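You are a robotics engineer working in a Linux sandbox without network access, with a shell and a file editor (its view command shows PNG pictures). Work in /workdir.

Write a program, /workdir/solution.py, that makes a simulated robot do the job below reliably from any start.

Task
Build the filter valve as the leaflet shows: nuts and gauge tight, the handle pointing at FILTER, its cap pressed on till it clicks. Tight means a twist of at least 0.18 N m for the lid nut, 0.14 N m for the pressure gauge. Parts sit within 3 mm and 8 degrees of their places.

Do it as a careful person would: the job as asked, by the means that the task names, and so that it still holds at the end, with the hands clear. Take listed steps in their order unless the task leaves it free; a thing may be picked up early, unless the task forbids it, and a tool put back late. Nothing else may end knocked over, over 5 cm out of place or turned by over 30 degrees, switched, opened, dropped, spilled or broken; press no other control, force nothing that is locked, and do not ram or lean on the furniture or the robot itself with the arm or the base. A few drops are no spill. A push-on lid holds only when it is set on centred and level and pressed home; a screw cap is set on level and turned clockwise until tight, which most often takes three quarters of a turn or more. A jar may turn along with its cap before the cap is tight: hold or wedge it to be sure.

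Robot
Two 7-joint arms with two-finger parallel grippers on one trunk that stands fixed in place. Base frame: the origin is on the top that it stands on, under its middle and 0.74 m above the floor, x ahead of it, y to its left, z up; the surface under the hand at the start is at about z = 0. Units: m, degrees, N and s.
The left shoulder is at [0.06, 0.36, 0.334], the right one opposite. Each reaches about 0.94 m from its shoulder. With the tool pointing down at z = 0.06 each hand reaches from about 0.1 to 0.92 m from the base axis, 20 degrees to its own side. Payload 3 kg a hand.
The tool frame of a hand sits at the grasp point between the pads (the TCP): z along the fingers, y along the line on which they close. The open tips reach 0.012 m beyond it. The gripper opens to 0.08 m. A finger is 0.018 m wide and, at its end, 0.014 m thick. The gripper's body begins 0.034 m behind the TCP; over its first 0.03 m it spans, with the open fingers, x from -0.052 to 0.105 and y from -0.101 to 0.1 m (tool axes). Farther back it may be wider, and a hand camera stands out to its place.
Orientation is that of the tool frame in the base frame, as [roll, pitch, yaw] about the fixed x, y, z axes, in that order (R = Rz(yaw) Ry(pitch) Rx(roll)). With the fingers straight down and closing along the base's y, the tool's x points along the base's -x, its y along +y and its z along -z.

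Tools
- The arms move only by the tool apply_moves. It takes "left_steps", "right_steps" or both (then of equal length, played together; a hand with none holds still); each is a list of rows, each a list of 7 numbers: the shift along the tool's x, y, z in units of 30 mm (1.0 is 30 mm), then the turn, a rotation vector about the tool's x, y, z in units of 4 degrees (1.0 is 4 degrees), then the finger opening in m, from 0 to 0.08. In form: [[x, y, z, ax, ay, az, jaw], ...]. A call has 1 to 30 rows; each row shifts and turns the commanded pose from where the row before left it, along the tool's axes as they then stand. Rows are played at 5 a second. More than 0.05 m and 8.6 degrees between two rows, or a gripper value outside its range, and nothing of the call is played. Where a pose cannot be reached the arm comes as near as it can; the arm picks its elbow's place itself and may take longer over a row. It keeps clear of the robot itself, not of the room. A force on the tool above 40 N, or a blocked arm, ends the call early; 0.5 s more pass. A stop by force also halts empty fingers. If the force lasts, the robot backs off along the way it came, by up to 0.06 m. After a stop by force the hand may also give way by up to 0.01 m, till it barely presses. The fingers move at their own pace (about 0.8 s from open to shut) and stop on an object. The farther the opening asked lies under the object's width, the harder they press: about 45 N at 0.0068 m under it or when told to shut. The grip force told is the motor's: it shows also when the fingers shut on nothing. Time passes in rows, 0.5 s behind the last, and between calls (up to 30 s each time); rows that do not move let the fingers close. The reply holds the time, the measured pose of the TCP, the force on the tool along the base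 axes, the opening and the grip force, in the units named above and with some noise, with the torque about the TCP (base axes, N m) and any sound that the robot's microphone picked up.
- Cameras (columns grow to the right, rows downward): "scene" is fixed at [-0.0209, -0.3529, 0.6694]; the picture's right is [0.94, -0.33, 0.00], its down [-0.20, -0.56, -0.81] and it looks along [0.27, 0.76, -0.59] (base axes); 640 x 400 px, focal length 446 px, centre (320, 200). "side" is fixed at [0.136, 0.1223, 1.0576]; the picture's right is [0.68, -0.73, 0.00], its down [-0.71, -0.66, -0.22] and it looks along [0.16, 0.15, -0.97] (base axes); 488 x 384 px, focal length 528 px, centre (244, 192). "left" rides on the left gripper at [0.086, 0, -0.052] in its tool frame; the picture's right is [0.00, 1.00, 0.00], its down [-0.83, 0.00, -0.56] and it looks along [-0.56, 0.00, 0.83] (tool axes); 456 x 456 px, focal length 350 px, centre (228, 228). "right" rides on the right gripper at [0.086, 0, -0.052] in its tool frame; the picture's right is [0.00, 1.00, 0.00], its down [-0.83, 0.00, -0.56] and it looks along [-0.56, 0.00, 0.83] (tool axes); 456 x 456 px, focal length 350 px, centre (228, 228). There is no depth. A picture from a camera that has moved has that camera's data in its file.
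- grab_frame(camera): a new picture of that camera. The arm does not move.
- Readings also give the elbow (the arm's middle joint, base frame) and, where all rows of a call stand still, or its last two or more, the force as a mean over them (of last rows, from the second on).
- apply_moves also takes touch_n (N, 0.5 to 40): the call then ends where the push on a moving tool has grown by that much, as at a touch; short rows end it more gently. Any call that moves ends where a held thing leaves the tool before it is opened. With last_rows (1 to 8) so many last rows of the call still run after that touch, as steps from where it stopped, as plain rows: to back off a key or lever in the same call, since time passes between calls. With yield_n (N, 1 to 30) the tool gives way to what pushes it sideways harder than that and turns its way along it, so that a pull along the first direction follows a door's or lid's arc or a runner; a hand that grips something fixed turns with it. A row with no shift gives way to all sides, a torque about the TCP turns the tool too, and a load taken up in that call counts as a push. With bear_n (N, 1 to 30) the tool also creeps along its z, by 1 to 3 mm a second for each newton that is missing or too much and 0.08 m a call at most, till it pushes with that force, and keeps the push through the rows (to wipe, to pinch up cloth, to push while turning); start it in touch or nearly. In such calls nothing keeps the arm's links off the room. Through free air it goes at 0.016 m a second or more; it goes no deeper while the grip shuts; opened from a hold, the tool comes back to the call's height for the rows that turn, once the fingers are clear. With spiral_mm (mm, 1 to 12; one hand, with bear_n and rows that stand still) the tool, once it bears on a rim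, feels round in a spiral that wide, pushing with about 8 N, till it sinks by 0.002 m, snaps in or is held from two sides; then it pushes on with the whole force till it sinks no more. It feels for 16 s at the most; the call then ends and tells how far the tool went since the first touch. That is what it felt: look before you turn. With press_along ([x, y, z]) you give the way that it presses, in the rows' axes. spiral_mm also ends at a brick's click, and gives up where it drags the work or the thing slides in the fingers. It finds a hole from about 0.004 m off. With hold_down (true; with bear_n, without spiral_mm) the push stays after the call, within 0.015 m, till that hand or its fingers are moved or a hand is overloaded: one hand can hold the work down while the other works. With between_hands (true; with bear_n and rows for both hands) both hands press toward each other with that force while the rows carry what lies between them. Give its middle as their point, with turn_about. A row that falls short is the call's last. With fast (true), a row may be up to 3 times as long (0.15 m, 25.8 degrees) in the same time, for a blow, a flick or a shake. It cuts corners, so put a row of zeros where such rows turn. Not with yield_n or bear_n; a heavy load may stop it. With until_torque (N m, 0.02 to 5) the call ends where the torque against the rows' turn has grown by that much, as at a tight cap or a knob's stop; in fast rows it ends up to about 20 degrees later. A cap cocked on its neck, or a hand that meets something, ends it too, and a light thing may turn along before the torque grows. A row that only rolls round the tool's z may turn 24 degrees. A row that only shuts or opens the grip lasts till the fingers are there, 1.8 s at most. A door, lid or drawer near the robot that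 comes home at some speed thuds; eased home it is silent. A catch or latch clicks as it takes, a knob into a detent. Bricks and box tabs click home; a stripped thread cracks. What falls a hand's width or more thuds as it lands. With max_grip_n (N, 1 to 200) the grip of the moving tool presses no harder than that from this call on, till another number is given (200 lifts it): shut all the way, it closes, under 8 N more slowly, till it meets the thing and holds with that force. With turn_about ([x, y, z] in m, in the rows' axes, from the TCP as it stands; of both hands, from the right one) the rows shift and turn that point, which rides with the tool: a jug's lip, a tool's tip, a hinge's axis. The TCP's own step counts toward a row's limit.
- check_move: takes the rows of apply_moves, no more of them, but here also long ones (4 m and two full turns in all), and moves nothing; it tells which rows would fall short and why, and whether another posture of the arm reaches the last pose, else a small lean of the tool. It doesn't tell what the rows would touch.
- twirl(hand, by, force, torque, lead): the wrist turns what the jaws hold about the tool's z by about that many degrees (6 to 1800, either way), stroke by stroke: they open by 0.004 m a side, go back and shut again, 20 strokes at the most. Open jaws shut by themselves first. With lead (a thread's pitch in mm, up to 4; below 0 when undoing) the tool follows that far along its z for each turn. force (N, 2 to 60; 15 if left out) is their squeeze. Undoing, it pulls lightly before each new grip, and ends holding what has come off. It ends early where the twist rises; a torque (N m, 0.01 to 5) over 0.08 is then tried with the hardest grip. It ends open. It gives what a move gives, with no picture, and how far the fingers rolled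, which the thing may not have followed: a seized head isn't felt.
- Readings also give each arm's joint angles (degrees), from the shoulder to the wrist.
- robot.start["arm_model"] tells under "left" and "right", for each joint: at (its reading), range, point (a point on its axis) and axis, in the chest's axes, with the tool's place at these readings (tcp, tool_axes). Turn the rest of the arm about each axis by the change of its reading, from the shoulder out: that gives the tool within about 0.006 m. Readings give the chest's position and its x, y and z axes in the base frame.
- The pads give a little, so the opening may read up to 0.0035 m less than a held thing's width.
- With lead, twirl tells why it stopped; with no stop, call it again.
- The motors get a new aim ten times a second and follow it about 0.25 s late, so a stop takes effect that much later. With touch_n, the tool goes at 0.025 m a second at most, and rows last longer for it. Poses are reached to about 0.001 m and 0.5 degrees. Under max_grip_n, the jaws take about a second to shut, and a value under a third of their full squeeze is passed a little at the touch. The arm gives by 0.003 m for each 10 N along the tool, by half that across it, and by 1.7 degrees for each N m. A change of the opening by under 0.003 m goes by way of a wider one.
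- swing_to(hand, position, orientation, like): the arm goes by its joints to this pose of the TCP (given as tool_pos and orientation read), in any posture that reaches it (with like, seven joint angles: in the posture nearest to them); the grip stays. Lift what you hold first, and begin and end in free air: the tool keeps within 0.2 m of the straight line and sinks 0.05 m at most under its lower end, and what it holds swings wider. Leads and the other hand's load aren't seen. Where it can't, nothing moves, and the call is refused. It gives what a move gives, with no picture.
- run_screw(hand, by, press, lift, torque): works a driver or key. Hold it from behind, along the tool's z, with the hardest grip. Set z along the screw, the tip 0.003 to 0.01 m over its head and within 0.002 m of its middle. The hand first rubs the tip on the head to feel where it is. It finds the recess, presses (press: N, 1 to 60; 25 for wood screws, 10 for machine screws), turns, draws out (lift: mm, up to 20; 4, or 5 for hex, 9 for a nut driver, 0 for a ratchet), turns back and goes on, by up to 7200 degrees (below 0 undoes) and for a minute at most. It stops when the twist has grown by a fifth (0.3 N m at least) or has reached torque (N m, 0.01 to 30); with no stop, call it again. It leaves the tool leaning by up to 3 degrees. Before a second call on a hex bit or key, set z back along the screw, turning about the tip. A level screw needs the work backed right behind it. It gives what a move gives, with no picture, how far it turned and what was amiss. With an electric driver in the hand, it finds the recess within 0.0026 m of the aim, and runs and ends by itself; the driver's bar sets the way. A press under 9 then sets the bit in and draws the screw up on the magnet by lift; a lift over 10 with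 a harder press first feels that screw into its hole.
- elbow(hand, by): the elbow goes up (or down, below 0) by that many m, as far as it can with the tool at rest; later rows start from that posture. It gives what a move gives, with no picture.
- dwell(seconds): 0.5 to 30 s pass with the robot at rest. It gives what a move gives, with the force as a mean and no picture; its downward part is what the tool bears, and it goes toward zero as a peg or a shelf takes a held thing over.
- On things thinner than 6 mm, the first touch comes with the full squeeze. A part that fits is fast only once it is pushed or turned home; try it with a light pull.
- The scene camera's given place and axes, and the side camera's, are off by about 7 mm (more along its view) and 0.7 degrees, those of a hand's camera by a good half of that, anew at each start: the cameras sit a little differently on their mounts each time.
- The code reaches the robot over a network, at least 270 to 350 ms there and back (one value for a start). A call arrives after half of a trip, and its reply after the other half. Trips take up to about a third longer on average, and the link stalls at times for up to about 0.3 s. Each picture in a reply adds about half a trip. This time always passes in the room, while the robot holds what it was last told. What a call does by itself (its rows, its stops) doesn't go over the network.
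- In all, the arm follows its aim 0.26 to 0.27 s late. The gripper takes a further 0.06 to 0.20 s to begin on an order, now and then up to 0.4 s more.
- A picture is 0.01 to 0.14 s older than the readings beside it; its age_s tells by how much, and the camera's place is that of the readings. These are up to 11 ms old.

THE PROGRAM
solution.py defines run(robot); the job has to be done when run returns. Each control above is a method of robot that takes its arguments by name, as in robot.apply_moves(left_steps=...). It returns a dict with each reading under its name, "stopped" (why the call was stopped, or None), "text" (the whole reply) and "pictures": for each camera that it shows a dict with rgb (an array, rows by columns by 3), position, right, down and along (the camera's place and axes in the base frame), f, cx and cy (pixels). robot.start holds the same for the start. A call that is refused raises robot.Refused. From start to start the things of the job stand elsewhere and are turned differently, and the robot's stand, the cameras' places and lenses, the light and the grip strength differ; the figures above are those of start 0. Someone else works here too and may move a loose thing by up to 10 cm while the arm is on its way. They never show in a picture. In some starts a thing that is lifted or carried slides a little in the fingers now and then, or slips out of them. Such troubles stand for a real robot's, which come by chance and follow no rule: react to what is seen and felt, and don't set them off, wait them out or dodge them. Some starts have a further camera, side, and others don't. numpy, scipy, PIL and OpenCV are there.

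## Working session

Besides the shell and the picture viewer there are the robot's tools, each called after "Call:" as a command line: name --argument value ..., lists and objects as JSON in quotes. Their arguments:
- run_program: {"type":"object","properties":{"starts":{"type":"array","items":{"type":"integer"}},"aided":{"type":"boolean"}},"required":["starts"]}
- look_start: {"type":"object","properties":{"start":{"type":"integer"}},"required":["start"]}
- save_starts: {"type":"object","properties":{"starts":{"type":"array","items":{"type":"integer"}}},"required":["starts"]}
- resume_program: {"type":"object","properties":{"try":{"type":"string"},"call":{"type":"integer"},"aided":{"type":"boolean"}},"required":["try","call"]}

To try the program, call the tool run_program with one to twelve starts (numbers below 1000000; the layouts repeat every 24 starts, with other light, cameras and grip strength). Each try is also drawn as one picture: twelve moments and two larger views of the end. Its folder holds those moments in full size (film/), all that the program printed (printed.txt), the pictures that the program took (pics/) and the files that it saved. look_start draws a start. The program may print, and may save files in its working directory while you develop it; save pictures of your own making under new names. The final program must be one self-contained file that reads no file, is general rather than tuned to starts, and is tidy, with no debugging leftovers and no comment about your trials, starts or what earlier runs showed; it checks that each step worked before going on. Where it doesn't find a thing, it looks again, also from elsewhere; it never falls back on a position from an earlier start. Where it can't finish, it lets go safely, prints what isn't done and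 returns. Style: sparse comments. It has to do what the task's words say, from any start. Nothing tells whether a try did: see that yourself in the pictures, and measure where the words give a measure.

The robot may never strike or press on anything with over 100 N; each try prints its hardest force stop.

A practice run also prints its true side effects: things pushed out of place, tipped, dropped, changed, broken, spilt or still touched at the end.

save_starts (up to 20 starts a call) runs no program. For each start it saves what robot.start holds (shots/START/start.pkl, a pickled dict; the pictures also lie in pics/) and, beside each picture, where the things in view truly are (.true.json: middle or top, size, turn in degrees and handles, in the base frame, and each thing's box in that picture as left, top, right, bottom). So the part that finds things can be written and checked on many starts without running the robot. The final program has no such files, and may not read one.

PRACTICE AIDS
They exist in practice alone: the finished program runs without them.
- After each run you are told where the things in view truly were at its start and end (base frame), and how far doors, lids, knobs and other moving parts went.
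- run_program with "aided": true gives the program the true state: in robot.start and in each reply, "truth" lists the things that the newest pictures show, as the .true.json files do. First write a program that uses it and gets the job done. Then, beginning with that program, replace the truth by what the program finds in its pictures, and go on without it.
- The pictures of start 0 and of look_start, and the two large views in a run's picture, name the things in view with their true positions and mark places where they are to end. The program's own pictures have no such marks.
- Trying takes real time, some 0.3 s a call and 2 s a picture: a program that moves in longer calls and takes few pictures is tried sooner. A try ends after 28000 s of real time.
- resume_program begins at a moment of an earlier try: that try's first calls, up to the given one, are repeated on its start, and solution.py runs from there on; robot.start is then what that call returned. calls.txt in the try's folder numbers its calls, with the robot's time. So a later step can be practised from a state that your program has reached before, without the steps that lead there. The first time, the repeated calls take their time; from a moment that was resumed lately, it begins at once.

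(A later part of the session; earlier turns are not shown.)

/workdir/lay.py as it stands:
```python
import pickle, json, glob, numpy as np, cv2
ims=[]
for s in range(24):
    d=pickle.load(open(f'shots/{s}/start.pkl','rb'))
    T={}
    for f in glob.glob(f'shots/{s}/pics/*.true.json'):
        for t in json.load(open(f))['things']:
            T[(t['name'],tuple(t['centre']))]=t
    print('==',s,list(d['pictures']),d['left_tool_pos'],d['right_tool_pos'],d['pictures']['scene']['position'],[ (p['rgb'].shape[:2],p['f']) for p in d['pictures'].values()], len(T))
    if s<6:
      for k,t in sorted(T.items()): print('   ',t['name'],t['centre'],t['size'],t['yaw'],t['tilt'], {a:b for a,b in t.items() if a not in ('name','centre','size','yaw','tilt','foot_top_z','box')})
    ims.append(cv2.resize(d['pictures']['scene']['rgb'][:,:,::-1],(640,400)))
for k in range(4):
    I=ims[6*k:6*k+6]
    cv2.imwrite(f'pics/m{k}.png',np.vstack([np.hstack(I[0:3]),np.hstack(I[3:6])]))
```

View /workdir/pics/lay.png

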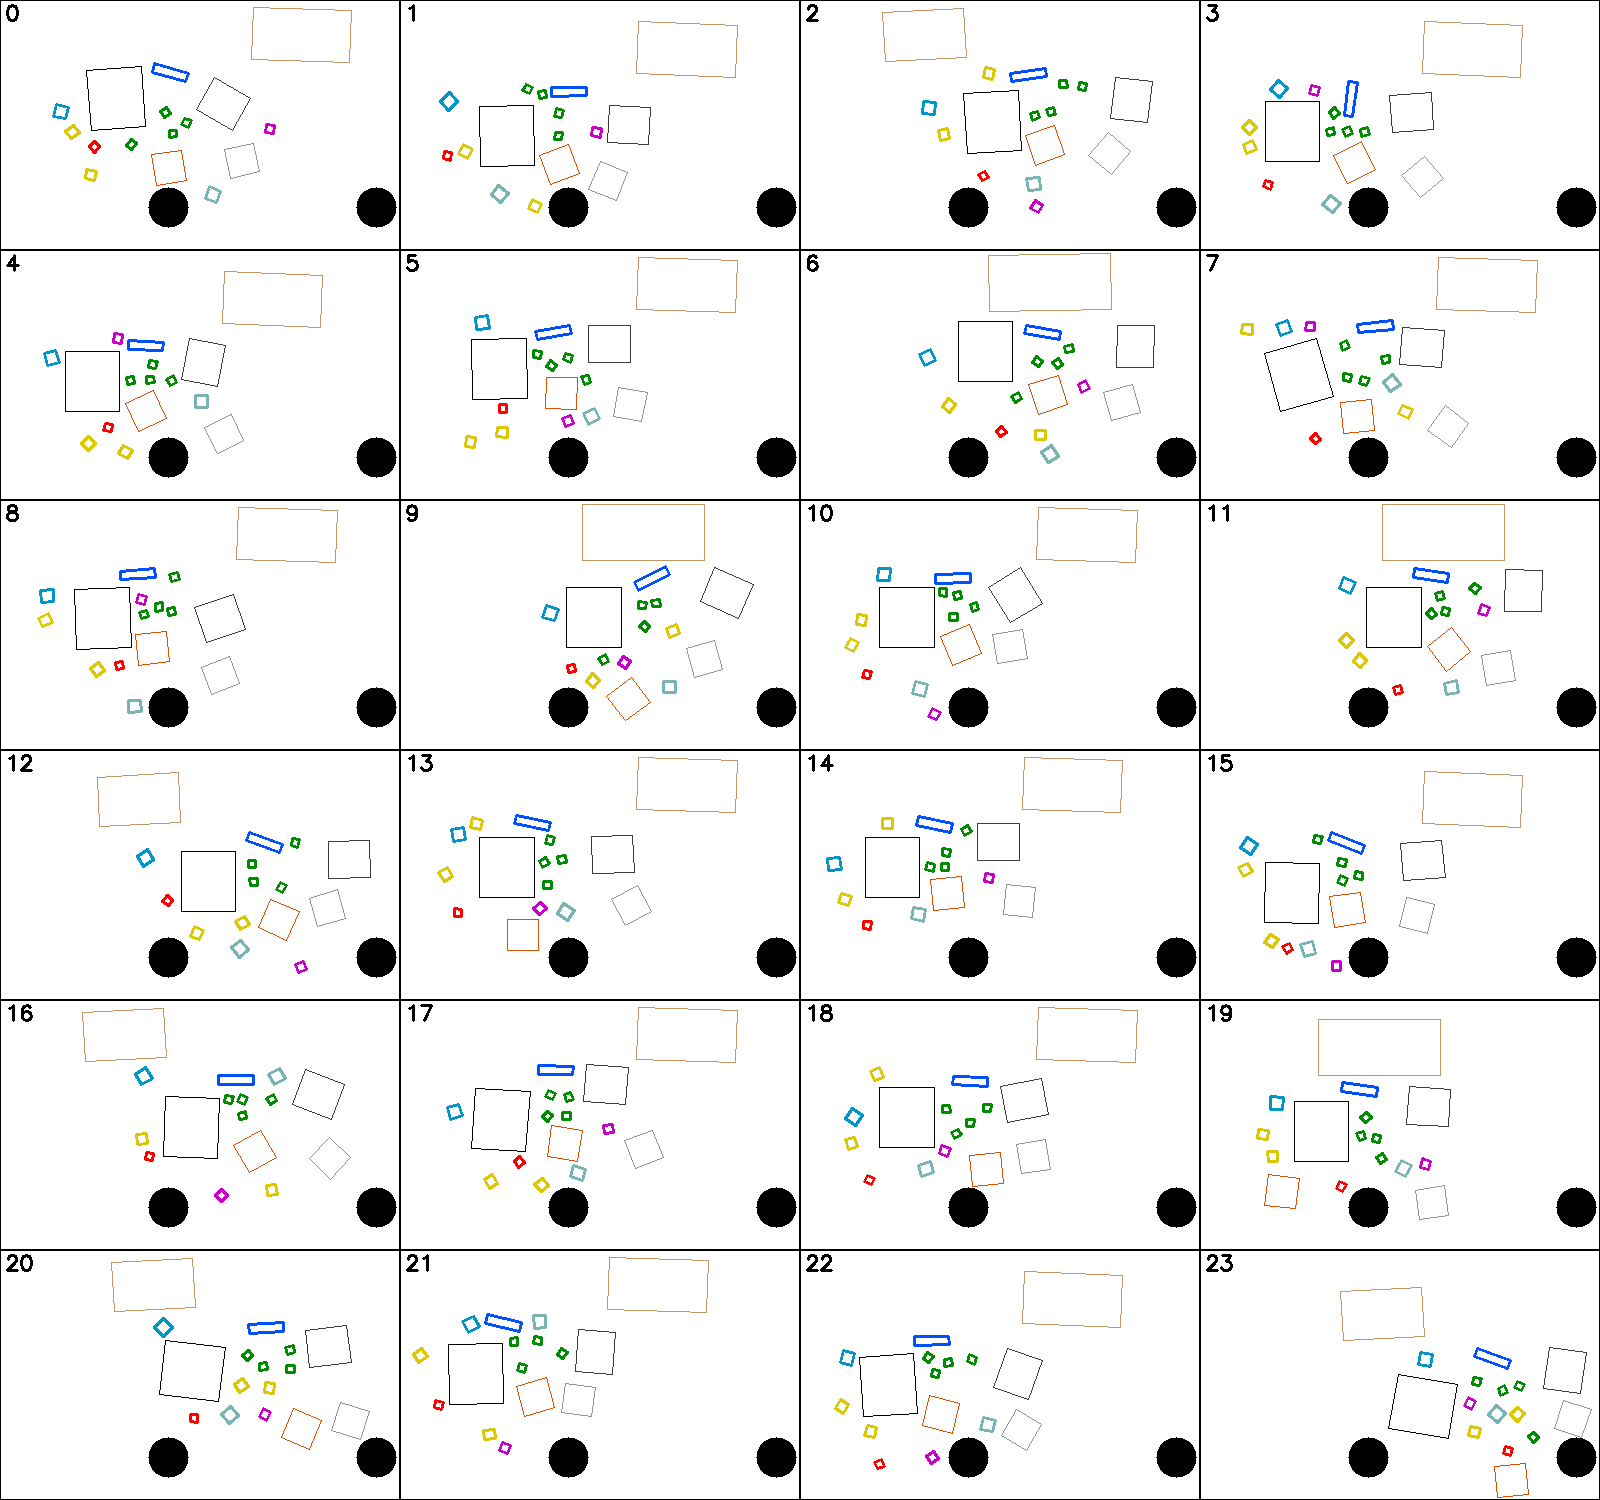

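```bash
cd /workdir; grep -h -A0 leaflet -r shots/*/pics/*.true.json | python3 -c "
import sys,json
for l in sys.stdin:
    for t in json.loads(l)['things']:
        if 'leaflet' in t['name']: print(t)
" | sort -u
cat > solution.py <<'E'
import numpy as np, os, sys, time
from scipy.spatial.transform import Rotation as Rot
def run(robot):
    print(os.getcwd(), os.listdir('.'), sys.version, os.path.exists('/workdir/lay.py'), os.cpu_count())
    print([a for a in dir(robot) if not a.startswith('_')])
    def cam_pose(target, d, pitch):
        R = Rot.from_euler('y', -pitch, degrees=True).as_matrix() @ Rot.from_euler('xyz',[180,0,180],degrees=True).as_matrix()
        along = R @ np.array([-0.562,0,0.827])
        c = np.array(target) - d*along
        return c - R @ np.array([0.086,0,-0.052]), R
    for tgt,d in [((0.66,0.33,0.13),0.33),((0.66,0.45,0.16),0.2),((0.66,0.33,0.16),0.2),((0.66,0.2,0.16),0.2),((0.61,0.45,0.08),0.2),((0.61,0.33,0.08),0.2),((0.61,0.2,0.08),0.2)]:
        p,R = cam_pose(tgt,d,10)
        try:
            r = robot.swing_to(hand='left', position=list(p), orientation=list(Rot.from_matrix(R).as_euler('xyz',degrees=True)))
            print(p, r['text'])
        except robot.Refused as e:
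            print('refused', e)
        r = robot.grab_frame(camera='left')
    print(r.keys(), r['text'])
E
```

```text
{'name': 'filter valve leaflet', 'centre': [0.664, 0.1, 0.133], 'size': [0.42, 0.193, 0.265], 'yaw': -90.0, 'tilt': 0, 'foot_top_z': [0.0, 0.265], 'box': [0, 203, 194, 456]}Traceback (most recent call last):
  File "<string>", line 4, in <module>
    for t in json.loads(l)['things']:
             ~~~~~~~~~~^^^
    return _default_decoder.decode(s)
           ~~~~~~~~~~~~~~~~~~~~~~~^^^
    obj, end = self.raw_decode(s, idx=_w(s, 0).end())
               ~~~~~~~~~~~~~~~^^^^^^^^^^^^^^^^^^^^^^^
    raise JSONDecodeError("Expecting value", s, err.value) from None
json.decoder.JSONDecodeError: Expecting value: line 1 column 1 (char 0)
```

Call:
run_program --starts '[0]' --aided true

```text
start 0: the program ran to its end; ended at 12 s after 14 calls; force stops 0; side effects: none; picture: runs/003_start0/film.png
truly, at the start (base frame, m): filter valve body middle [0.436, 0.539, 0.041], turned -86.0 degrees; spider gasket middle [0.197, 0.357, 0.009], turned -171.0 degrees; valve rotor middle [0.221, 0.105, 0.05], turned 103.0 degrees; spring seat middle [0.172, 0.626, 0.004], turned 78.0 degrees; spring seat middle [0.321, 0.69, 0.004], turned 128.0 degrees; valve spring middle [0.331, 0.008, 0.01], turned -5.0 degrees; valve lid middle [0.417, 0.169, 0.028], turned -120.0 degrees; thrust collar middle [0.104, 0.206, 0.004], turned -20.0 degrees; valve handle middle [0.525, 0.353, 0.009], turned 164.0 degrees; lid nut middle [0.278, 0.486, 0.008], turned 141.0 degrees; lid nut middle [0.389, 0.369, 0.008], turned 36.0 degrees; lid nut middle [0.352, 0.297, 0.008], turned 70.0 degrees; lid nut middle [0.315, 0.343, 0.008], turned 92.0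 degrees; stem cap middle [0.269, 0.615, 0.006], turned -45.0 degrees; pressure gauge middle [0.391, 0.729, 0.015], turned 167.0 degrees; carton of backwash hose middle [0.655, -0.1, 0.04], turned -92.0 degrees
truly, at the end (base frame, m): filter valve body middle [0.436, 0.539, 0.041], turned -86.0 degrees; spider gasket middle [0.197, 0.357, 0.009], turned -171.0 degrees; valve rotor middle [0.221, 0.105, 0.05], turned 103.0 degrees; spring seat middle [0.172, 0.626, 0.004], turned 78.0 degrees; spring seat middle [0.321, 0.69, 0.004], turned 128.0 degrees; valve spring middle [0.331, 0.008, 0.01], turned -5.0 degrees; valve lid middle [0.417, 0.169, 0.028], turned -120.0 degrees; thrust collar middle [0.104, 0.206, 0.004], turned -20.0 degrees; valve handle middle [0.525, 0.353, 0.009], turned 164.0 degrees; lid nut middle [0.278, 0.486, 0.008], turned 141.0 degrees; lid nut middle [0.389, 0.369, 0.008], turned 36.0 degrees; lid nut middle [0.352, 0.297, 0.008], turned 70.0 degrees; lid nut middle [0.315, 0.343, 0.008], turned 92.0 degrees; stem cap middle [0.269, 0.615, 0.006], turned -45.0 degrees; pressure gauge middle [0.391, 0.729, 0.015], turned 167.0 degrees; filter valve leaflet middle [0.664, 0.35, 0.133], turned -90.0 degrees
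 [0.1986, -0.2524, 0.6093]
chest position: [0.0, 0.0, 0.3341]
chest axes: [[1.0, 0.0, 0.0], [0.0, 1.0, 0.0], [0.0, 0.0, 1.0]]
[0.61430937 0.33       0.26709289] clock: 5.7
left_tool_pos: [0.6146, 0.3301, 0.2672]
left_orientation: [-180.0, 10.0, -179.9]
left_ft_force: [0.1, 0.1, 0.1]
left_moment: [0.0, 0.0, -0.04]
left_finger_gap: 0.08
left_gripper_force: 0.1
left_joint angles: [-2.6, 1.4, 5.8, 130.0, -1.1, 38.6, 4.1]
left_elbow: [0.1499, 0.3556, 0.6464]
right_tool_pos: [0.5581, 0.0451, 0.2957]
right_orientation: [-180.0, 0.0, 179.9]
right_ft_force: [0.2, -1.0, -0.1]
right_moment: [-0.01, 0.01, 0.03]
right_finger_gap: 0.0801
right_gripper_force: 0.1
right_joint angles: [35.4, 18.0, 4.1, 99.8, -1.4, 62.2, 40.1]
right_elbow: [0.1986, -0.2524, 0.6093]
chest position: [0.0, 0.0, 0.3341]
chest axes: [[1.0, -0.0001, 0.0], [0.0001, 1.0, 0.0], [0.0, 0.0, 1.0]]
refused it found no way there; nothing moved
[0.56430937 0.45       0.18709289] clock: 8.4
left_tool_pos: [0.564, 0.4504, 0.1865]
left_orientation: [-179.8, 10.0, -179.9]
left_ft_force: [0.3, 0.1, -0.5]
left_moment: [0.0, 0.01, 0.01]
left_finger_gap: 0.08
left_gripper_force: 0.1
left_joint angles: [-9.9, 3.8, -0.3, 141.4, 4.7, 25.0, -14.2]
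left_elbow: [0.1591, 0.3789, 0.6428]
right_tool_pos: [0.5581, 0.0456, 0.2957]
right_orientation: [-180.0, 0.0, -180.0]
right_ft_force: [-0.2, 0.0, 0.3]
right_moment: [0.02, 0.01, 0.05]
right_finger_gap: 0.0801
right_gripper_force: 0.1
right_joint angles: [35.5, 18.1, 4.2, 99.8, -1.5, 62.2, 40.1]
right_elbow: [0.1986, -0.2524, 0.6093]
chest position: [0.0, 0.0, 0.3341]
chest axes: [[1.0, 0.0001, 0.0], [-0.0001, 1.0, 0.0], [0.0, 0.0, 1.0]]
[0.56430937 0.33       0.18709289] clock: 10.6
left_tool_pos: [0.5647, 0.3297, 0.1874]
left_orientation: [-180.0, 10.0, -180.0]
left_ft_force: [-0.3, 0.8, 0.9]
left_moment: [0.0, 0.02, 0.03]
left_finger_gap: 0.08
left_gripper_force: 0.0
left_joint angles: [-1.7, 2.7, 5.1, 142.7, -1.9, 24.6, 5.1]
left_elbow: [0.1569, 0.353, 0.6445]
right_tool_pos: [0.5581, 0.0448, 0.2956]
right_orientation: [-180.0, 0.0, 179.9]
right_ft_force: [0.3, 0.1, -0.2]
right_moment: [-0.02, -0.02, -0.01]
right_finger_gap: 0.0801
right_gripper_force: 0.0
right_joint angles: [35.4, 18.0, 4.1, 99.9, -1.4, 62.2, 40.1]
right_elbow: [0.1986, -0.2524, 0.6093]
chest position: [0.0, 0.0, 0.3341]
chest axes: [[1.0, -0.0001, 0.0], [0.0001, 1.0, 0.0], [0.0, 0.0, 1.0]]
refused it found no way there; nothing moved
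dict_keys(['stopped', 'text', 'taken', 'truth', 'pictures']) taken
```

```bash
cd /workdir; ls runs runs/003_start0 runs/003_start0/*; head -8 runs/003_start0/printed.txt; cat runs/003_start0/calls.txt | cut -c1-200; grep -c refused runs/003_start0/printed.txt
```

```text
runs/003_start0/calls.txt
runs/003_start0/film.png
runs/003_start0/printed.txt
runs/003_start0/solution.py

runs:
003_start0

runs/003_start0:
calls.txt
film
film.png
pics
printed.txt
solution.py

runs/003_start0/film:
00_0s.png
01_0s.png
02_6s.png
03_6s.png
04_6s.png
05_6s.png
06_11s.png
07_11s.png
08_11s.png
09_11s.png
10_12s.png
11_12s.png

runs/003_start0/pics:
000_left.json
000_left.png
000_right.json
000_right.png
000_scene.json
000_scene.png
000_side.json
000_side.png
002_left.json
002_left.png
004_left.json
004_left.png
007_left.json
007_left.png
009_left.json
009_left.png
011_left.json
011_left.png
013_left.json
013_left.png
016_left.json
016_left.png
/workdir/runs/003_start0 ['.link', 'solution.py', 'printed.txt', 'pics'] 3.13.15 (main, Aug  5 2026, 12:25:43) [GCC 15.3.0] True 2
['Refused', 'start']
[0.5236904  0.33       0.33028283] clock: 1.4
left_tool_pos: [0.5239, 0.3304, 0.3305]
left_orientation: [179.7, 9.9, -180.0]
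left_ft_force: [-0.9, -0.4, -0.2]
left_moment: [0.05, 0.02, -0.02]
left_finger_gap: 0.08
1 1.4 s swing_to
2 1.7 s grab_frame
3 3.7 s swing_to
4 4.0 s grab_frame
5 5.7 s swing_to
6 6.0 s grab_frame
7 6.8 s grab_frame
8 8.4 s swing_to
9 8.7 s grab_frame
10 10.6 s swing_to
11 10.9 s grab_frame
12 11.7 s grab_frame
2
```

```bash
cd /workdir; cat > mont.py <<'E'
import sys, cv2, numpy as np
# mont.py out cols scale rot files...
out,cols,sc,rot=sys.argv[1],int(sys.argv[2]),float(sys.argv[3]),int(sys.argv[4])
ims=[]
for f in sys.argv[5:]:
    im=cv2.imread(f)
    if rot: im=im[::-1,::-1]
    im=cv2.resize(im,None,fx=sc,fy=sc,interpolation=cv2.INTER_CUBIC if sc>1 else cv2.INTER_AREA)
    cv2.putText(im,f.split('/')[-1][:-4],(4,14),0,.45,(0,255,255),1)
    ims.append(im)
H=max(i.shape[0] for i in ims);W=max(i.shape[1] for i in ims)
rows=(len(ims)+cols-1)//cols
M=np.zeros((H*rows,W*cols,3),np.uint8)
for k,i in enumerate(ims): M[k//cols*H:k//cols*H+i.shape[0],k%cols*W:k%cols*W+i.shape[1]]=i
cv2.imwrite(out,M)
E
P=runs/003_start0/pics; python3 mont.py pics/a.png 2 2 1 $P/002_left.png $P/004_left.png $P/011_left.png $P/013_left.png
```

```text
(no output)
```

View /workdir/pics/a.png

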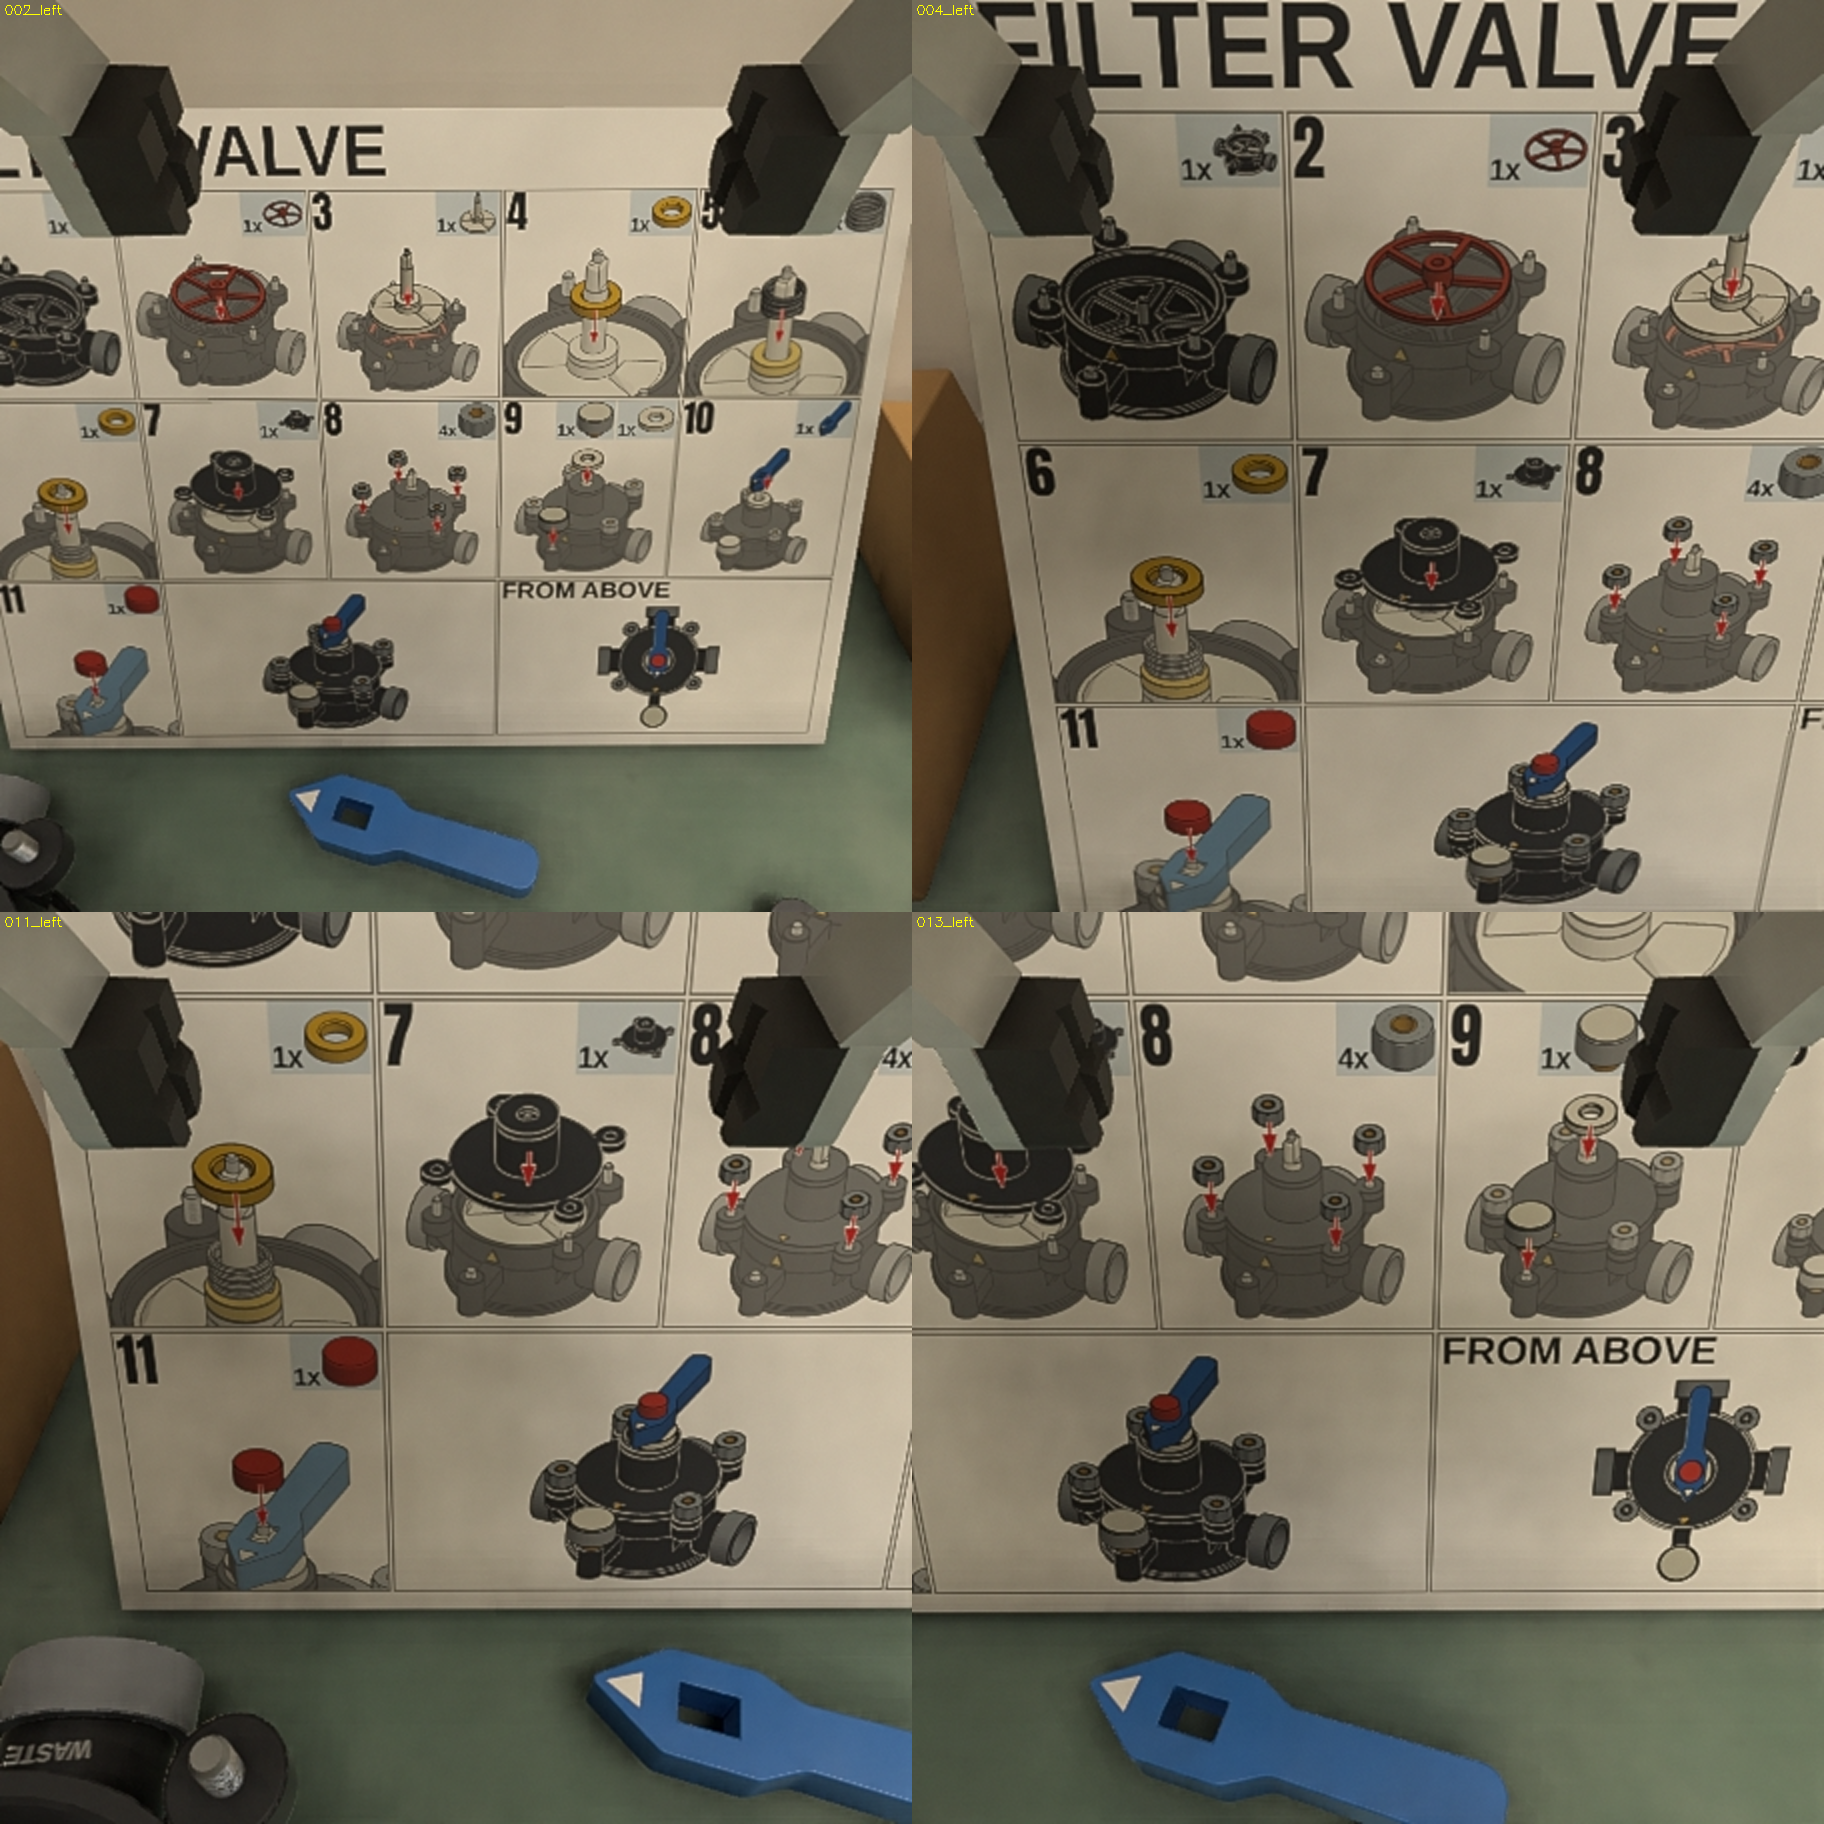

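```bash
mkdir -p /workdir/dev; cd /workdir; cat > dev/ex.py <<'E'
import numpy as np, time, pickle
from scipy.spatial.transform import Rotation as Rot
CAM_P=np.array([0.086,0,-0.052]); CAM_A=np.array([-0.562,0,0.827])
DOWN=np.diag([-1.,1,-1])
def Rz(a): return Rot.from_euler('z',a,degrees=True).as_matrix()
def Ry(a): return Rot.from_euler('y',a,degrees=True).as_matrix()
def Rx(a): return Rot.from_euler('x',a,degrees=True).as_matrix()
def eul(R): return [float(v) for v in Rot.from_matrix(R).as_euler('xyz',degrees=True)]
def mat(e): return Rot.from_euler('xyz',e,degrees=True).as_matrix()
def view_pose(target,d,yaw,pitch):
    R=Rz(yaw)@Ry(pitch)@DOWN
    return np.array(target)-d*(R@CAM_A)-R@CAM_P,R
class Ex:
    def __init__(s,robot):
        s.r=robot; s.last=dict(robot.start); s.jaw={h:0.08 for h in('left','right')}; s.shots=[]
    def call(s,name,**k):
        t=time.time(); r=getattr(s.r,name)(**k); s.last.update(r); s.dt=time.time()-t
        return r
    def pose(s,h): return np.array(s.last[h+'_tool_pos']),mat(s.last[h+'_orientation'])
    def rows(s,h,p,R,jaw=None,step=0.045,frm=None):
        p0,R0=frm or s.pose(h)
        if jaw is None: jaw=s.jaw[h]
        rv=Rot.from_matrix(R0.T@R).as_rotvec(degrees=True)
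        n=int(max(1,np.ceil(np.linalg.norm(p-p0)/step),np.ceil(np.linalg.norm(rv)/8)))
        out=[];Rk=R0
        for i in range(n):
            out.append([*map(float,Rk.T@(p-p0)/n/0.03),*map(float,rv/n/4),float(jaw)])
            Rk=Rk@Rot.from_rotvec(rv/n,degrees=True).as_matrix()
        return out
    def go(s,h,p,R=None,jaw=None,step=0.045,**k):
        if R is None: R=s.pose(h)[1]
        rows=s.rows(h,np.array(p,float),R,jaw,step)
        if jaw is not None: s.jaw[h]=jaw
        for i in range(0,len(rows),30): r=s.call('apply_moves',**{h+'_steps':rows[i:i+30]},**k)
        return r
    def swing(s,h,p,R,**k):
        try: return s.call('swing_to',hand=h,position=[float(v) for v in p],orientation=eul(R),**k)
        except s.r.Refused as e: print('refused',np.round(p,3),e)
    def shot(s,h,tag=''):
        r=s.call('grab_frame',camera=h); pic=dict(r['pictures'][h]); pic['tag']=tag; pic['tool']=s.pose(h) if h in s.jaw else None; pic['truth']=r.get('truth'); pic['hand']=h
        s.shots.append(pic); return pic
    def save(s): pickle.dump(s.shots,open('shots.pkl','wb'))
    def st(s,h,tag=''):
        l=s.last;print(tag,l['clock'],l[h+'_tool_pos'],l[h+'_orientation'],'F',l[h+'_ft_force'],'M',l[h+'_moment'],'gap',l[h+'_finger_gap'],l[h+'_gripper_force'],'q',l[h+'_joint angles'],'stop',l['stopped'],'dt %.1f'%s.dt)
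E
cat > solution.py <<'E'
import sys; sys.path.insert(0,'/workdir/dev')
from ex import *
def run(robot):
    e=Ex(robot); h='left'
    print(robot.start['truth'])
    e.swing('right',[0.3,-0.45,0.35],DOWN); e.st('right')
    p,R=e.pose(h)
    r=e.go(h,p+[0,0,-0.02]); print(r['text'], r.keys(), list(r['pictures']), type(r['pictures']), e.dt)
    B=[0.436,0.539,0.04]
    V=[('body',B,0.25,0,34),('body',B,0.17,0,34),('body',B,0.21,0,-10),('body',B,0.21,80,-10),('body',B,0.21,-90,-10),
       ('gauge',[0.391,0.729,0.015],0.13,0,20),('gauge',[0.391,0.729,0.015],0.14,0,-25),('seat',[0.321,0.69,0.004],0.13,0,20),('cap',[0.269,0.615,0.006],0.13,40,0),
       ('nut',[0.352,0.297,0.008],0.13,0,20),('nut',[0.352,0.297,0.008],0.13,0,-10),
       ('lid',[0.417,0.169,0.03],0.19,0,34),('lid',[0.417,0.169,0.03],0.2,-40,-15),
       ('spring',[0.331,0.008,0.01],0.13,-40,10),('spring',[0.331,0.008,0.01],0.13,-40,-15),
       ('rotor',[0.221,0.105,0.05],0.2,-60,34),('rotor',[0.221,0.105,0.05],0.2,-60,-10)]
    for tag,t,d,yaw,pitch in V:
        p,R=view_pose(t,d,yaw,pitch)
        p0,R0=e.pose(h)
        if p0[2]<0.17: e.go(h,[*p0[:2],0.18])
        if e.swing(h,[*p[:2],max(p[2],0.18)],R):
            e.go(h,p,R); e.st(h,tag); e.shot(h,tag); print(e.dt)
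    e.go(h,e.pose(h)[0]+[0,0,0.1]); e.swing(h,[0.3,0.7,0.3],Rz(40)@DOWN)
    h='right'
    for tag,t,d,yaw,pitch in [('collar',[0.104,0.206,0.004],0.14,90,20),('gasket',[0.197,0.357,0.009],0.17,90,30),('gasket',[0.197,0.357,0.009],0.2,90,-10)]:
        p,R=view_pose(t,d,yaw,pitch)
        p0,R0=e.pose(h)
        if p0[2]<0.17: e.go(h,[*p0[:2],0.2])
        if e.swing(h,[*p[:2],max(p[2],0.2)],R):
            e.go(h,p,R); e.st(h,tag); e.shot(h,tag)
    e.save()
E
```

```text
(no output)
```

Call:
run_program --starts '[0]' --aided true

```text
start 0: the program ran to its end; ended at 112 s after 73 calls; force stops 0; side effects: none; picture: runs/004_start0/film.png
truly, at the start (base frame, m): filter valve body middle [0.436, 0.539, 0.041], turned -86.0 degrees; spider gasket middle [0.197, 0.357, 0.009], turned -171.0 degrees; valve rotor middle [0.221, 0.105, 0.05], turned 103.0 degrees; spring seat middle [0.172, 0.626, 0.004], turned 78.0 degrees; spring seat middle [0.321, 0.69, 0.004], turned 128.0 degrees; valve spring middle [0.331, 0.008, 0.01], turned -5.0 degrees; valve lid middle [0.417, 0.169, 0.028], turned -120.0 degrees; thrust collar middle [0.104, 0.206, 0.004], turned -20.0 degrees; valve handle middle [0.525, 0.353, 0.009], turned 164.0 degrees; lid nut middle [0.278, 0.486, 0.008], turned 141.0 degrees; lid nut middle [0.389, 0.369, 0.008], turned 36.0 degrees; lid nut middle [0.352, 0.297, 0.008], turned 70.0 degrees; lid nut middle [0.315, 0.343, 0.008], turned 92.0 degrees; stem cap middle [0.269, 0.615, 0.006], turned -45.0 degrees; pressure gauge middle [0.391, 0.729, 0.015], turned 167.0 degrees; carton of backwash hose middle [0.655, -0.1, 0.04], turned -92.0 degrees
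truly, at the end (base frame, m): filter valve body middle [0.436, 0.539, 0.041], turned -86.0 degrees; spider gasket middle [0.197, 0.357, 0.009], turned -171.0 degrees; valve rotor middle [0.221, 0.105, 0.05], turned 103.0 degrees; spring seat middle [0.172, 0.626, 0.004], turned 78.0 degrees; valve spring middle [0.331, 0.008, 0.01], turned -5.0 degrees; valve lid middle [0.417, 0.169, 0.028], turned -120.0 degrees; thrust collar middle [0.104, 0.206, 0.004], turned -20.0 degrees; valve handle middle [0.525, 0.353, 0.009], turned 164.0 degrees; lid nut middle [0.278, 0.486, 0.008], turned 141.0 degrees; lid nut middle [0.389, 0.369, 0.008], turned 36.0 degrees; lid nut middle [0.352, 0.297, 0.008], turned 70.0 degrees; lid nut middle [0.315, 0.343, 0.008], turned 92.0 degrees; stem cap middle [0.269, 0.615, 0.006], turned -45.0 degrees; climbing ring middle [0.26, -0.4, 0.008], turned -90.0 degrees; blue brush ring middle [0.36, -0.4, 0.009], turned -24.0 degrees; yellow brush ring middle [0.26, -0.3, 0.009], turned -68.0 degrees
[179.8, -19.9, -179.8] F [0.8, 0.0, -0.4] M [-0.01, 0.02, -0.01] gap 0.08 0.1 q [-86.9, 39.8, 45.8, 119.0, -49.6, 59.9, -8.1] stop None dt 0.9
1.2528655529022217
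gauge 40.4 [0.3693, 0.7293, 0.0763] [179.8, 25.1, 179.9] F [0.8, -0.4, -0.3] M [-0.03, 0.02, -0.01] gap 0.08 0.0 q [-57.1, 18.1, 9.0, 140.6, 74.8, 16.4, -120.9] stop None dt 1.1
0.8827595710754395
seat 46.4 [0.3547, 0.6898, 0.049] [180.0, -20.3, -179.9] F [0.5, 0.0, -0.7] M [-0.04, -0.01, 0.02] gap 0.08 0.0 q [-46.1, 21.8, 0.9, 136.3, -23.6, 38.9, -24.5] stop None dt 1.0
0.8671512603759766
cap 51.8 [0.278, 0.6209, 0.0637] [180.0, -0.4, -140.0] F [0.7, 0.2, -0.5] M [-0.01, 0.03, 0.03] gap 0.08 0.1 q [-68.9, 6.6, 15.6, 165.3, -11.8, 8.9, -1.7] stop None dt 1.3
0.8298041820526123
nut 58.6 [0.3816, 0.2991, 0.0549] [179.9, -20.2, 180.0] F [0.5, 0.4, 0.3] M [0.05, -0.02, 0.03] gap 0.08 0.1 q [-39.1, 15.2, 44.1, 154.6, -14.8, 35.7, 19.4] stop None dt 1.5
0.9459247589111328
nut 65.4 [0.3541, 0.3009, 0.0653] [-179.9, 9.9, -179.9] F [0.1, -0.9, -1.1] M [-0.02, 0.03, -0.01] gap 0.08 0.2 q [-59.1, -53.4, 104.7, 167.4, 104.9, 44.5, -49.9] stop None dt 1.2
1.0085322856903076
lid 72.4 [0.4599, 0.1682, 0.1296] [-179.9, -34.2, -180.0] F [0.3, -1.0, -0.1] M [0.0, -0.01, 0.01] gap 0.08 0.1 q [19.4, 18.9, 1.7, 124.1, 12.0, 69.7, 13.6] stop None dt 1.0
0.9124586582183838
lid 78.6 [0.3759, 0.2027, 0.1315] [180.0, 14.6, 140.1] F [0.1, 0.2, -0.8] M [0.01, 0.0, -0.03] gap 0.08 0.1 q [-42.9, -66.2, 89.0, 164.6, 97.5, 62.2, -72.6] stop None dt 1.0
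1.1972603797912598
spring 85.2 [0.348, -0.0073, 0.0625] [179.9, -10.0, 140.0] F [-0.4, 0.0, 0.2] M [0.0, 0.02, -0.01] gap 0.08 0.0 q [46.8, 20.5, 4.4, 136.3, 0.5, 33.1, 10.6] stop None dt 1.2
0.9767906665802002
spring 90.4 [0.33, 0.0105, 0.0667] [179.9, 15.0, 140.0] F [-0.2, 0.1, 0.3] M [-0.02, -0.02, -0.01] gap 0.08 0.1 q [60.5, 17.6, -16.5, 150.9, -51.8, -4.4, 57.5] stop None dt 1.4
0.959592342376709
rotor 95.8 [0.2418, 0.0688, 0.1579] [179.7, -34.2, 120.2] F [-0.3, 0.3, 0.1] M [-0.01, 0.01, -0.01] gap 0.08 0.1 q [44.0, 3.0, 14.5, 141.9, -1.8, 69.3, 0.0] stop None dt 1.0
0.9700667858123779
rotor 102.7 [0.1996, 0.1448, 0.1565] [-179.7, 9.7, 119.7] F [-0.1, 0.0, 0.1] M [0.02, -0.02, 0.01] gap 0.08 0.0 q [125.4, -19.7, -54.5, 161.0, 138.2, -26.9, -132.1] stop None dt 1.0
1.2595181465148926
refused [0.104 0.235 0.2  ] it found no way there; nothing moved
refused [0.197 0.393 0.2  ] it found no way there; nothing moved
refused [0.197 0.311 0.2  ] it found no way there; nothing moved
```

```bash
cd /workdir; d=$(ls -d runs/* | tail -1); cat $d/printed.txt | cut -c1-420; ls $d/pics | wc -l
```

```text
[{'name': 'filter valve body', 'centre': [0.436, 0.539, 0.041], 'size': [0.188, 0.207, 0.082], 'yaw': -86.0, 'tilt': 0, 'foot_top_z': [0.0, 0.082]}, {'name': 'spider gasket', 'centre': [0.197, 0.357, 0.009], 'size': [0.107, 0.107, 0.017], 'yaw': -171.0, 'tilt': 0, 'foot_top_z': [0.0, 0.017]}, {'name': 'valve rotor', 'centre': [0.221, 0.105, 0.05], 'size': [0.103, 0.101, 0.101], 'yaw': 103.0, 'tilt': 0, 'foot_top_z': 
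 3.1 [0.2996, -0.4502, 0.3504] [180.0, 0.2, -179.7] F [-0.2, 0.1, -0.7] M [-0.01, -0.05, -0.01] gap 0.0801 0.2 q [-34.8, -59.4, 11.7, 162.1, 10.4, 76.8, -31.4] stop None dt 1.7
clock: 4.1
left_tool_pos: [0.4575, 0.4831, 0.3465]
left_orientation: [180.0, 0.0, 180.0]
left_ft_force: [-1.2, 0.8, 0.7]
left_moment: [0.03, -0.01, 0.01]
left_finger_gap: 0.08
left_gripper_force: 0.0
left_joint angles: [-16.1, -23.5, -1.0, 140.9, -0.5, 62.7, -16.9]
left_elbow: [0.0127, 0.3491, 0.6594]
right_tool_pos: [0.2999, -0.45, 0.3504]
right_orientation: [-179.9, 0.1, -179.7]
right_ft_force: [0.0, -0.3, -0.1]
right_moment: [-0.03, 0.01, 0.01]
right_finger_gap: 0.0801
right_gripper_force: 0.0
right_joint angles: [-34.7, -59.3, 11.8, 162.0, 10.4, 76.8, -31.3]
right_elbow: [-0.1184, -0.2142, 0.5648]
left joints allow a turn about the tool's z of: [240.0, -190.0]
chest position: [0.0, 0.0, 0.3341]
chest axes: [[1.0, 0.0, 0.0], [0.0, 1.0, 0.0], [0.0, 0.0, 1.0]] dict_keys(['stopped', 'text', 'clock', 'left_tool_pos', 'left_orientation', 'left_ft_force', 'left_moment', 'left_finger_gap', 'left_gripper_force', 'left_joint angles', 'left_elbow', 'right_tool_pos', 'right_orientation', 'right_ft_force', 'right_moment', 'right_finger_gap', 'right_gripper_force', 'right_joint angles', 'right_elbow', "left joints allow 
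body 7.2 [0.4773, 0.5391, 0.1986] [-180.0, -33.9, 179.7] F [-1.0, -0.1, -0.3] M [0.01, 0.03, 0.01] gap 0.08 0.1 q [-17.3, 13.2, -1.6, 120.3, -10.5, 79.0, -14.2] stop None dt 1.0
0.9284796714782715
body 10.0 [0.4789, 0.5391, 0.1206] [179.9, -34.0, -179.7] F [-0.8, -0.5, 0.6] M [0.0, -0.02, -0.02] gap 0.08 0.1 q [-17.3, 21.7, -1.9, 121.4, -10.5, 69.8, -12.5] stop None dt 0.8
1.0040802955627441
body 15.7 [0.3835, 0.5394, 0.1544] [-180.0, 9.9, 179.9] F [0.1, -0.2, 1.4] M [0.0, 0.0, -0.02] gap 0.08 0.0 q [-88.7, -24.7, 68.9, 162.1, 59.4, 31.0, -72.9] stop None dt 0.7
0.9493577480316162
body 21.6 [0.4279, 0.4867, 0.1539] [179.9, 9.8, -99.8] F [0.2, 0.4, -0.7] M [-0.03, 0.02, 0.0] gap 0.08 0.0 q [-92.6, -57.8, 88.4, 154.7, 70.0, 52.5, 18.5] stop None dt 0.7
1.1377387046813965
body 28.2 [0.4373, 0.5918, 0.1549] [-179.9, 9.7, 90.4] F [0.0, 1.0, -0.2] M [0.02, 0.0, -0.02] gap 0.08 0.0 q [-122.0, 45.8, 85.1, 140.9, -49.3, 53.9, -89.1] stop None dt 0.5
1.1699128150939941
gauge 33.9 [0.42, 0.73, 0.0605] [179.8, -19.9, -179.8] F [0.8, 0.0, -0.4] M [-0.01, 0.02, -0.01] gap 0.08 0.1 q [-86.9, 39.8, 45.8, 119.0, -49.6, 59.9, -8.1] stop None dt 0.9
1.2528655529022217
gauge 40.4 [0.3693, 0.7293, 0.0763] [179.8, 25.1, 179.9] F [0.8, -0.4, -0.3] M [-0.03, 0.02, -0.01] gap 0.08 0.0 q [-57.1, 18.1, 9.0, 140.6, 74.8, 16.4, -120.9] stop None dt 1.1
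0.8827595710754395
seat 46.4 [0.3547, 0.6898, 0.049] [180.0, -20.3, -179.9] F [0.5, 0.0, -0.7] M [-0.04, -0.01, 0.02] gap 0.08 0.0 q [-46.1, 21.8, 0.9, 136.3, -23.6, 38.9, -24.5] stop None dt 1.0
0.8671512603759766
cap 51.8 [0.278, 0.6209, 0.0637] [180.0, -0.4, -140.0] F [0.7, 0.2, -0.5] M [-0.01, 0.03, 0.03] gap 0.08 0.1 q [-68.9, 6.6, 15.6, 165.3, -11.8, 8.9, -1.7] stop None dt 1.3
0.8298041820526123
nut 58.6 [0.3816, 0.2991, 0.0549] [179.9, -20.2, 180.0] F [0.5, 0.4, 0.3] M [0.05, -0.02, 0.03] gap 0.08 0.1 q [-39.1, 15.2, 44.1, 154.6, -14.8, 35.7, 19.4] stop None dt 1.5
0.9459247589111328
nut 65.4 [0.3541, 0.3009, 0.0653] [-179.9, 9.9, -179.9] F [0.1, -0.9, -1.1] M [-0.02, 0.03, -0.01] gap 0.08 0.2 q [-59.1, -53.4, 104.7, 167.4, 104.9, 44.5, -49.9] stop None dt 1.2
1.0085322856903076
lid 72.4 [0.4599, 0.1682, 0.1296] [-179.9, -34.2, -180.0] F [0.3, -1.0, -0.1] M [0.0, -0.01, 0.01] gap 0.08 0.1 q [19.4, 18.9, 1.7, 124.1, 12.0, 69.7, 13.6] stop None dt 1.0
0.9124586582183838
lid 78.6 [0.3759, 0.2027, 0.1315] [180.0, 14.6, 140.1] F [0.1, 0.2, -0.8] M [0.01, 0.0, -0.03] gap 0.08 0.1 q [-42.9, -66.2, 89.0, 164.6, 97.5, 62.2, -72.6] stop None dt 1.0
1.1972603797912598
spring 85.2 [0.348, -0.0073, 0.0625] [179.9, -10.0, 140.0] F [-0.4, 0.0, 0.2] M [0.0, 0.02, -0.01] gap 0.08 0.0 q [46.8, 20.5, 4.4, 136.3, 0.5, 33.1, 10.6] stop None dt 1.2
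0.9767906665802002
spring 90.4 [0.33, 0.0105, 0.0667] [179.9, 15.0, 140.0] F [-0.2, 0.1, 0.3] M [-0.02, -0.02, -0.01] gap 0.08 0.1 q [60.5, 17.6, -16.5, 150.9, -51.8, -4.4, 57.5] stop None dt 1.4
0.959592342376709
rotor 95.8 [0.2418, 0.0688, 0.1579] [179.7, -34.2, 120.2] F [-0.3, 0.3, 0.1] M [-0.01, 0.01, -0.01] gap 0.08 0.1 q [44.0, 3.0, 14.5, 141.9, -1.8, 69.3, 0.0] stop None dt 1.0
0.9700667858123779
rotor 102.7 [0.1996, 0.1448, 0.1565] [-179.7, 9.7, 119.7] F [-0.1, 0.0, 0.1] M [0.02, -0.02, 0.01] gap 0.08 0.0 q [125.4, -19.7, -54.5, 161.0, 138.2, -26.9, -132.1] stop None dt 1.0
1.2595181465148926
refused [0.104 0.235 0.2  ] it found no way there; nothing moved
refused [0.197 0.393 0.2  ] it found no way there; nothing moved
refused [0.197 0.311 0.2  ] it found no way there; nothing moved
42
```

```bash
cd /workdir; cat > shm.py <<'E'
import sys, cv2, numpy as np, pickle
# shm.py rundir out cols scale idx...
S=pickle.load(open(sys.argv[1]+'/shots.pkl','rb'))
out,cols,sc=sys.argv[2],int(sys.argv[3]),float(sys.argv[4])
idx=[int(a) for a in sys.argv[5:]] or range(len(S))
ims=[]
for k in idx:
    im=np.ascontiguousarray(S[k]['rgb'][:,:,::-1])
    im=(255*(im/255.)**0.7).astype(np.uint8)
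    im=cv2.resize(im,None,fx=sc,fy=sc,interpolation=cv2.INTER_CUBIC if sc>1 else cv2.INTER_AREA)
    cv2.putText(im,f"{k} {S[k]['tag']}",(4,14),0,.45,(0,255,255),1)
    ims.append(im)
H=max(i.shape[0] for i in ims);W=max(i.shape[1] for i in ims)
rows=(len(ims)+cols-1)//cols
M=np.zeros((H*rows,W*cols,3),np.uint8)
for k,i in enumerate(ims): M[k//cols*H:k//cols*H+i.shape[0],k%cols*W:k%cols*W+i.shape[1]]=i
cv2.imwrite(out,M)
E
python3 shm.py runs/004_start0 pics/a.png 2 1.7 0 1 2 3;  python3 shm.py runs/004_start0 pics/b.png 4 1 5 6 7 8 9 10 11 12 13 14 15 16
```

```text
(no output)
```

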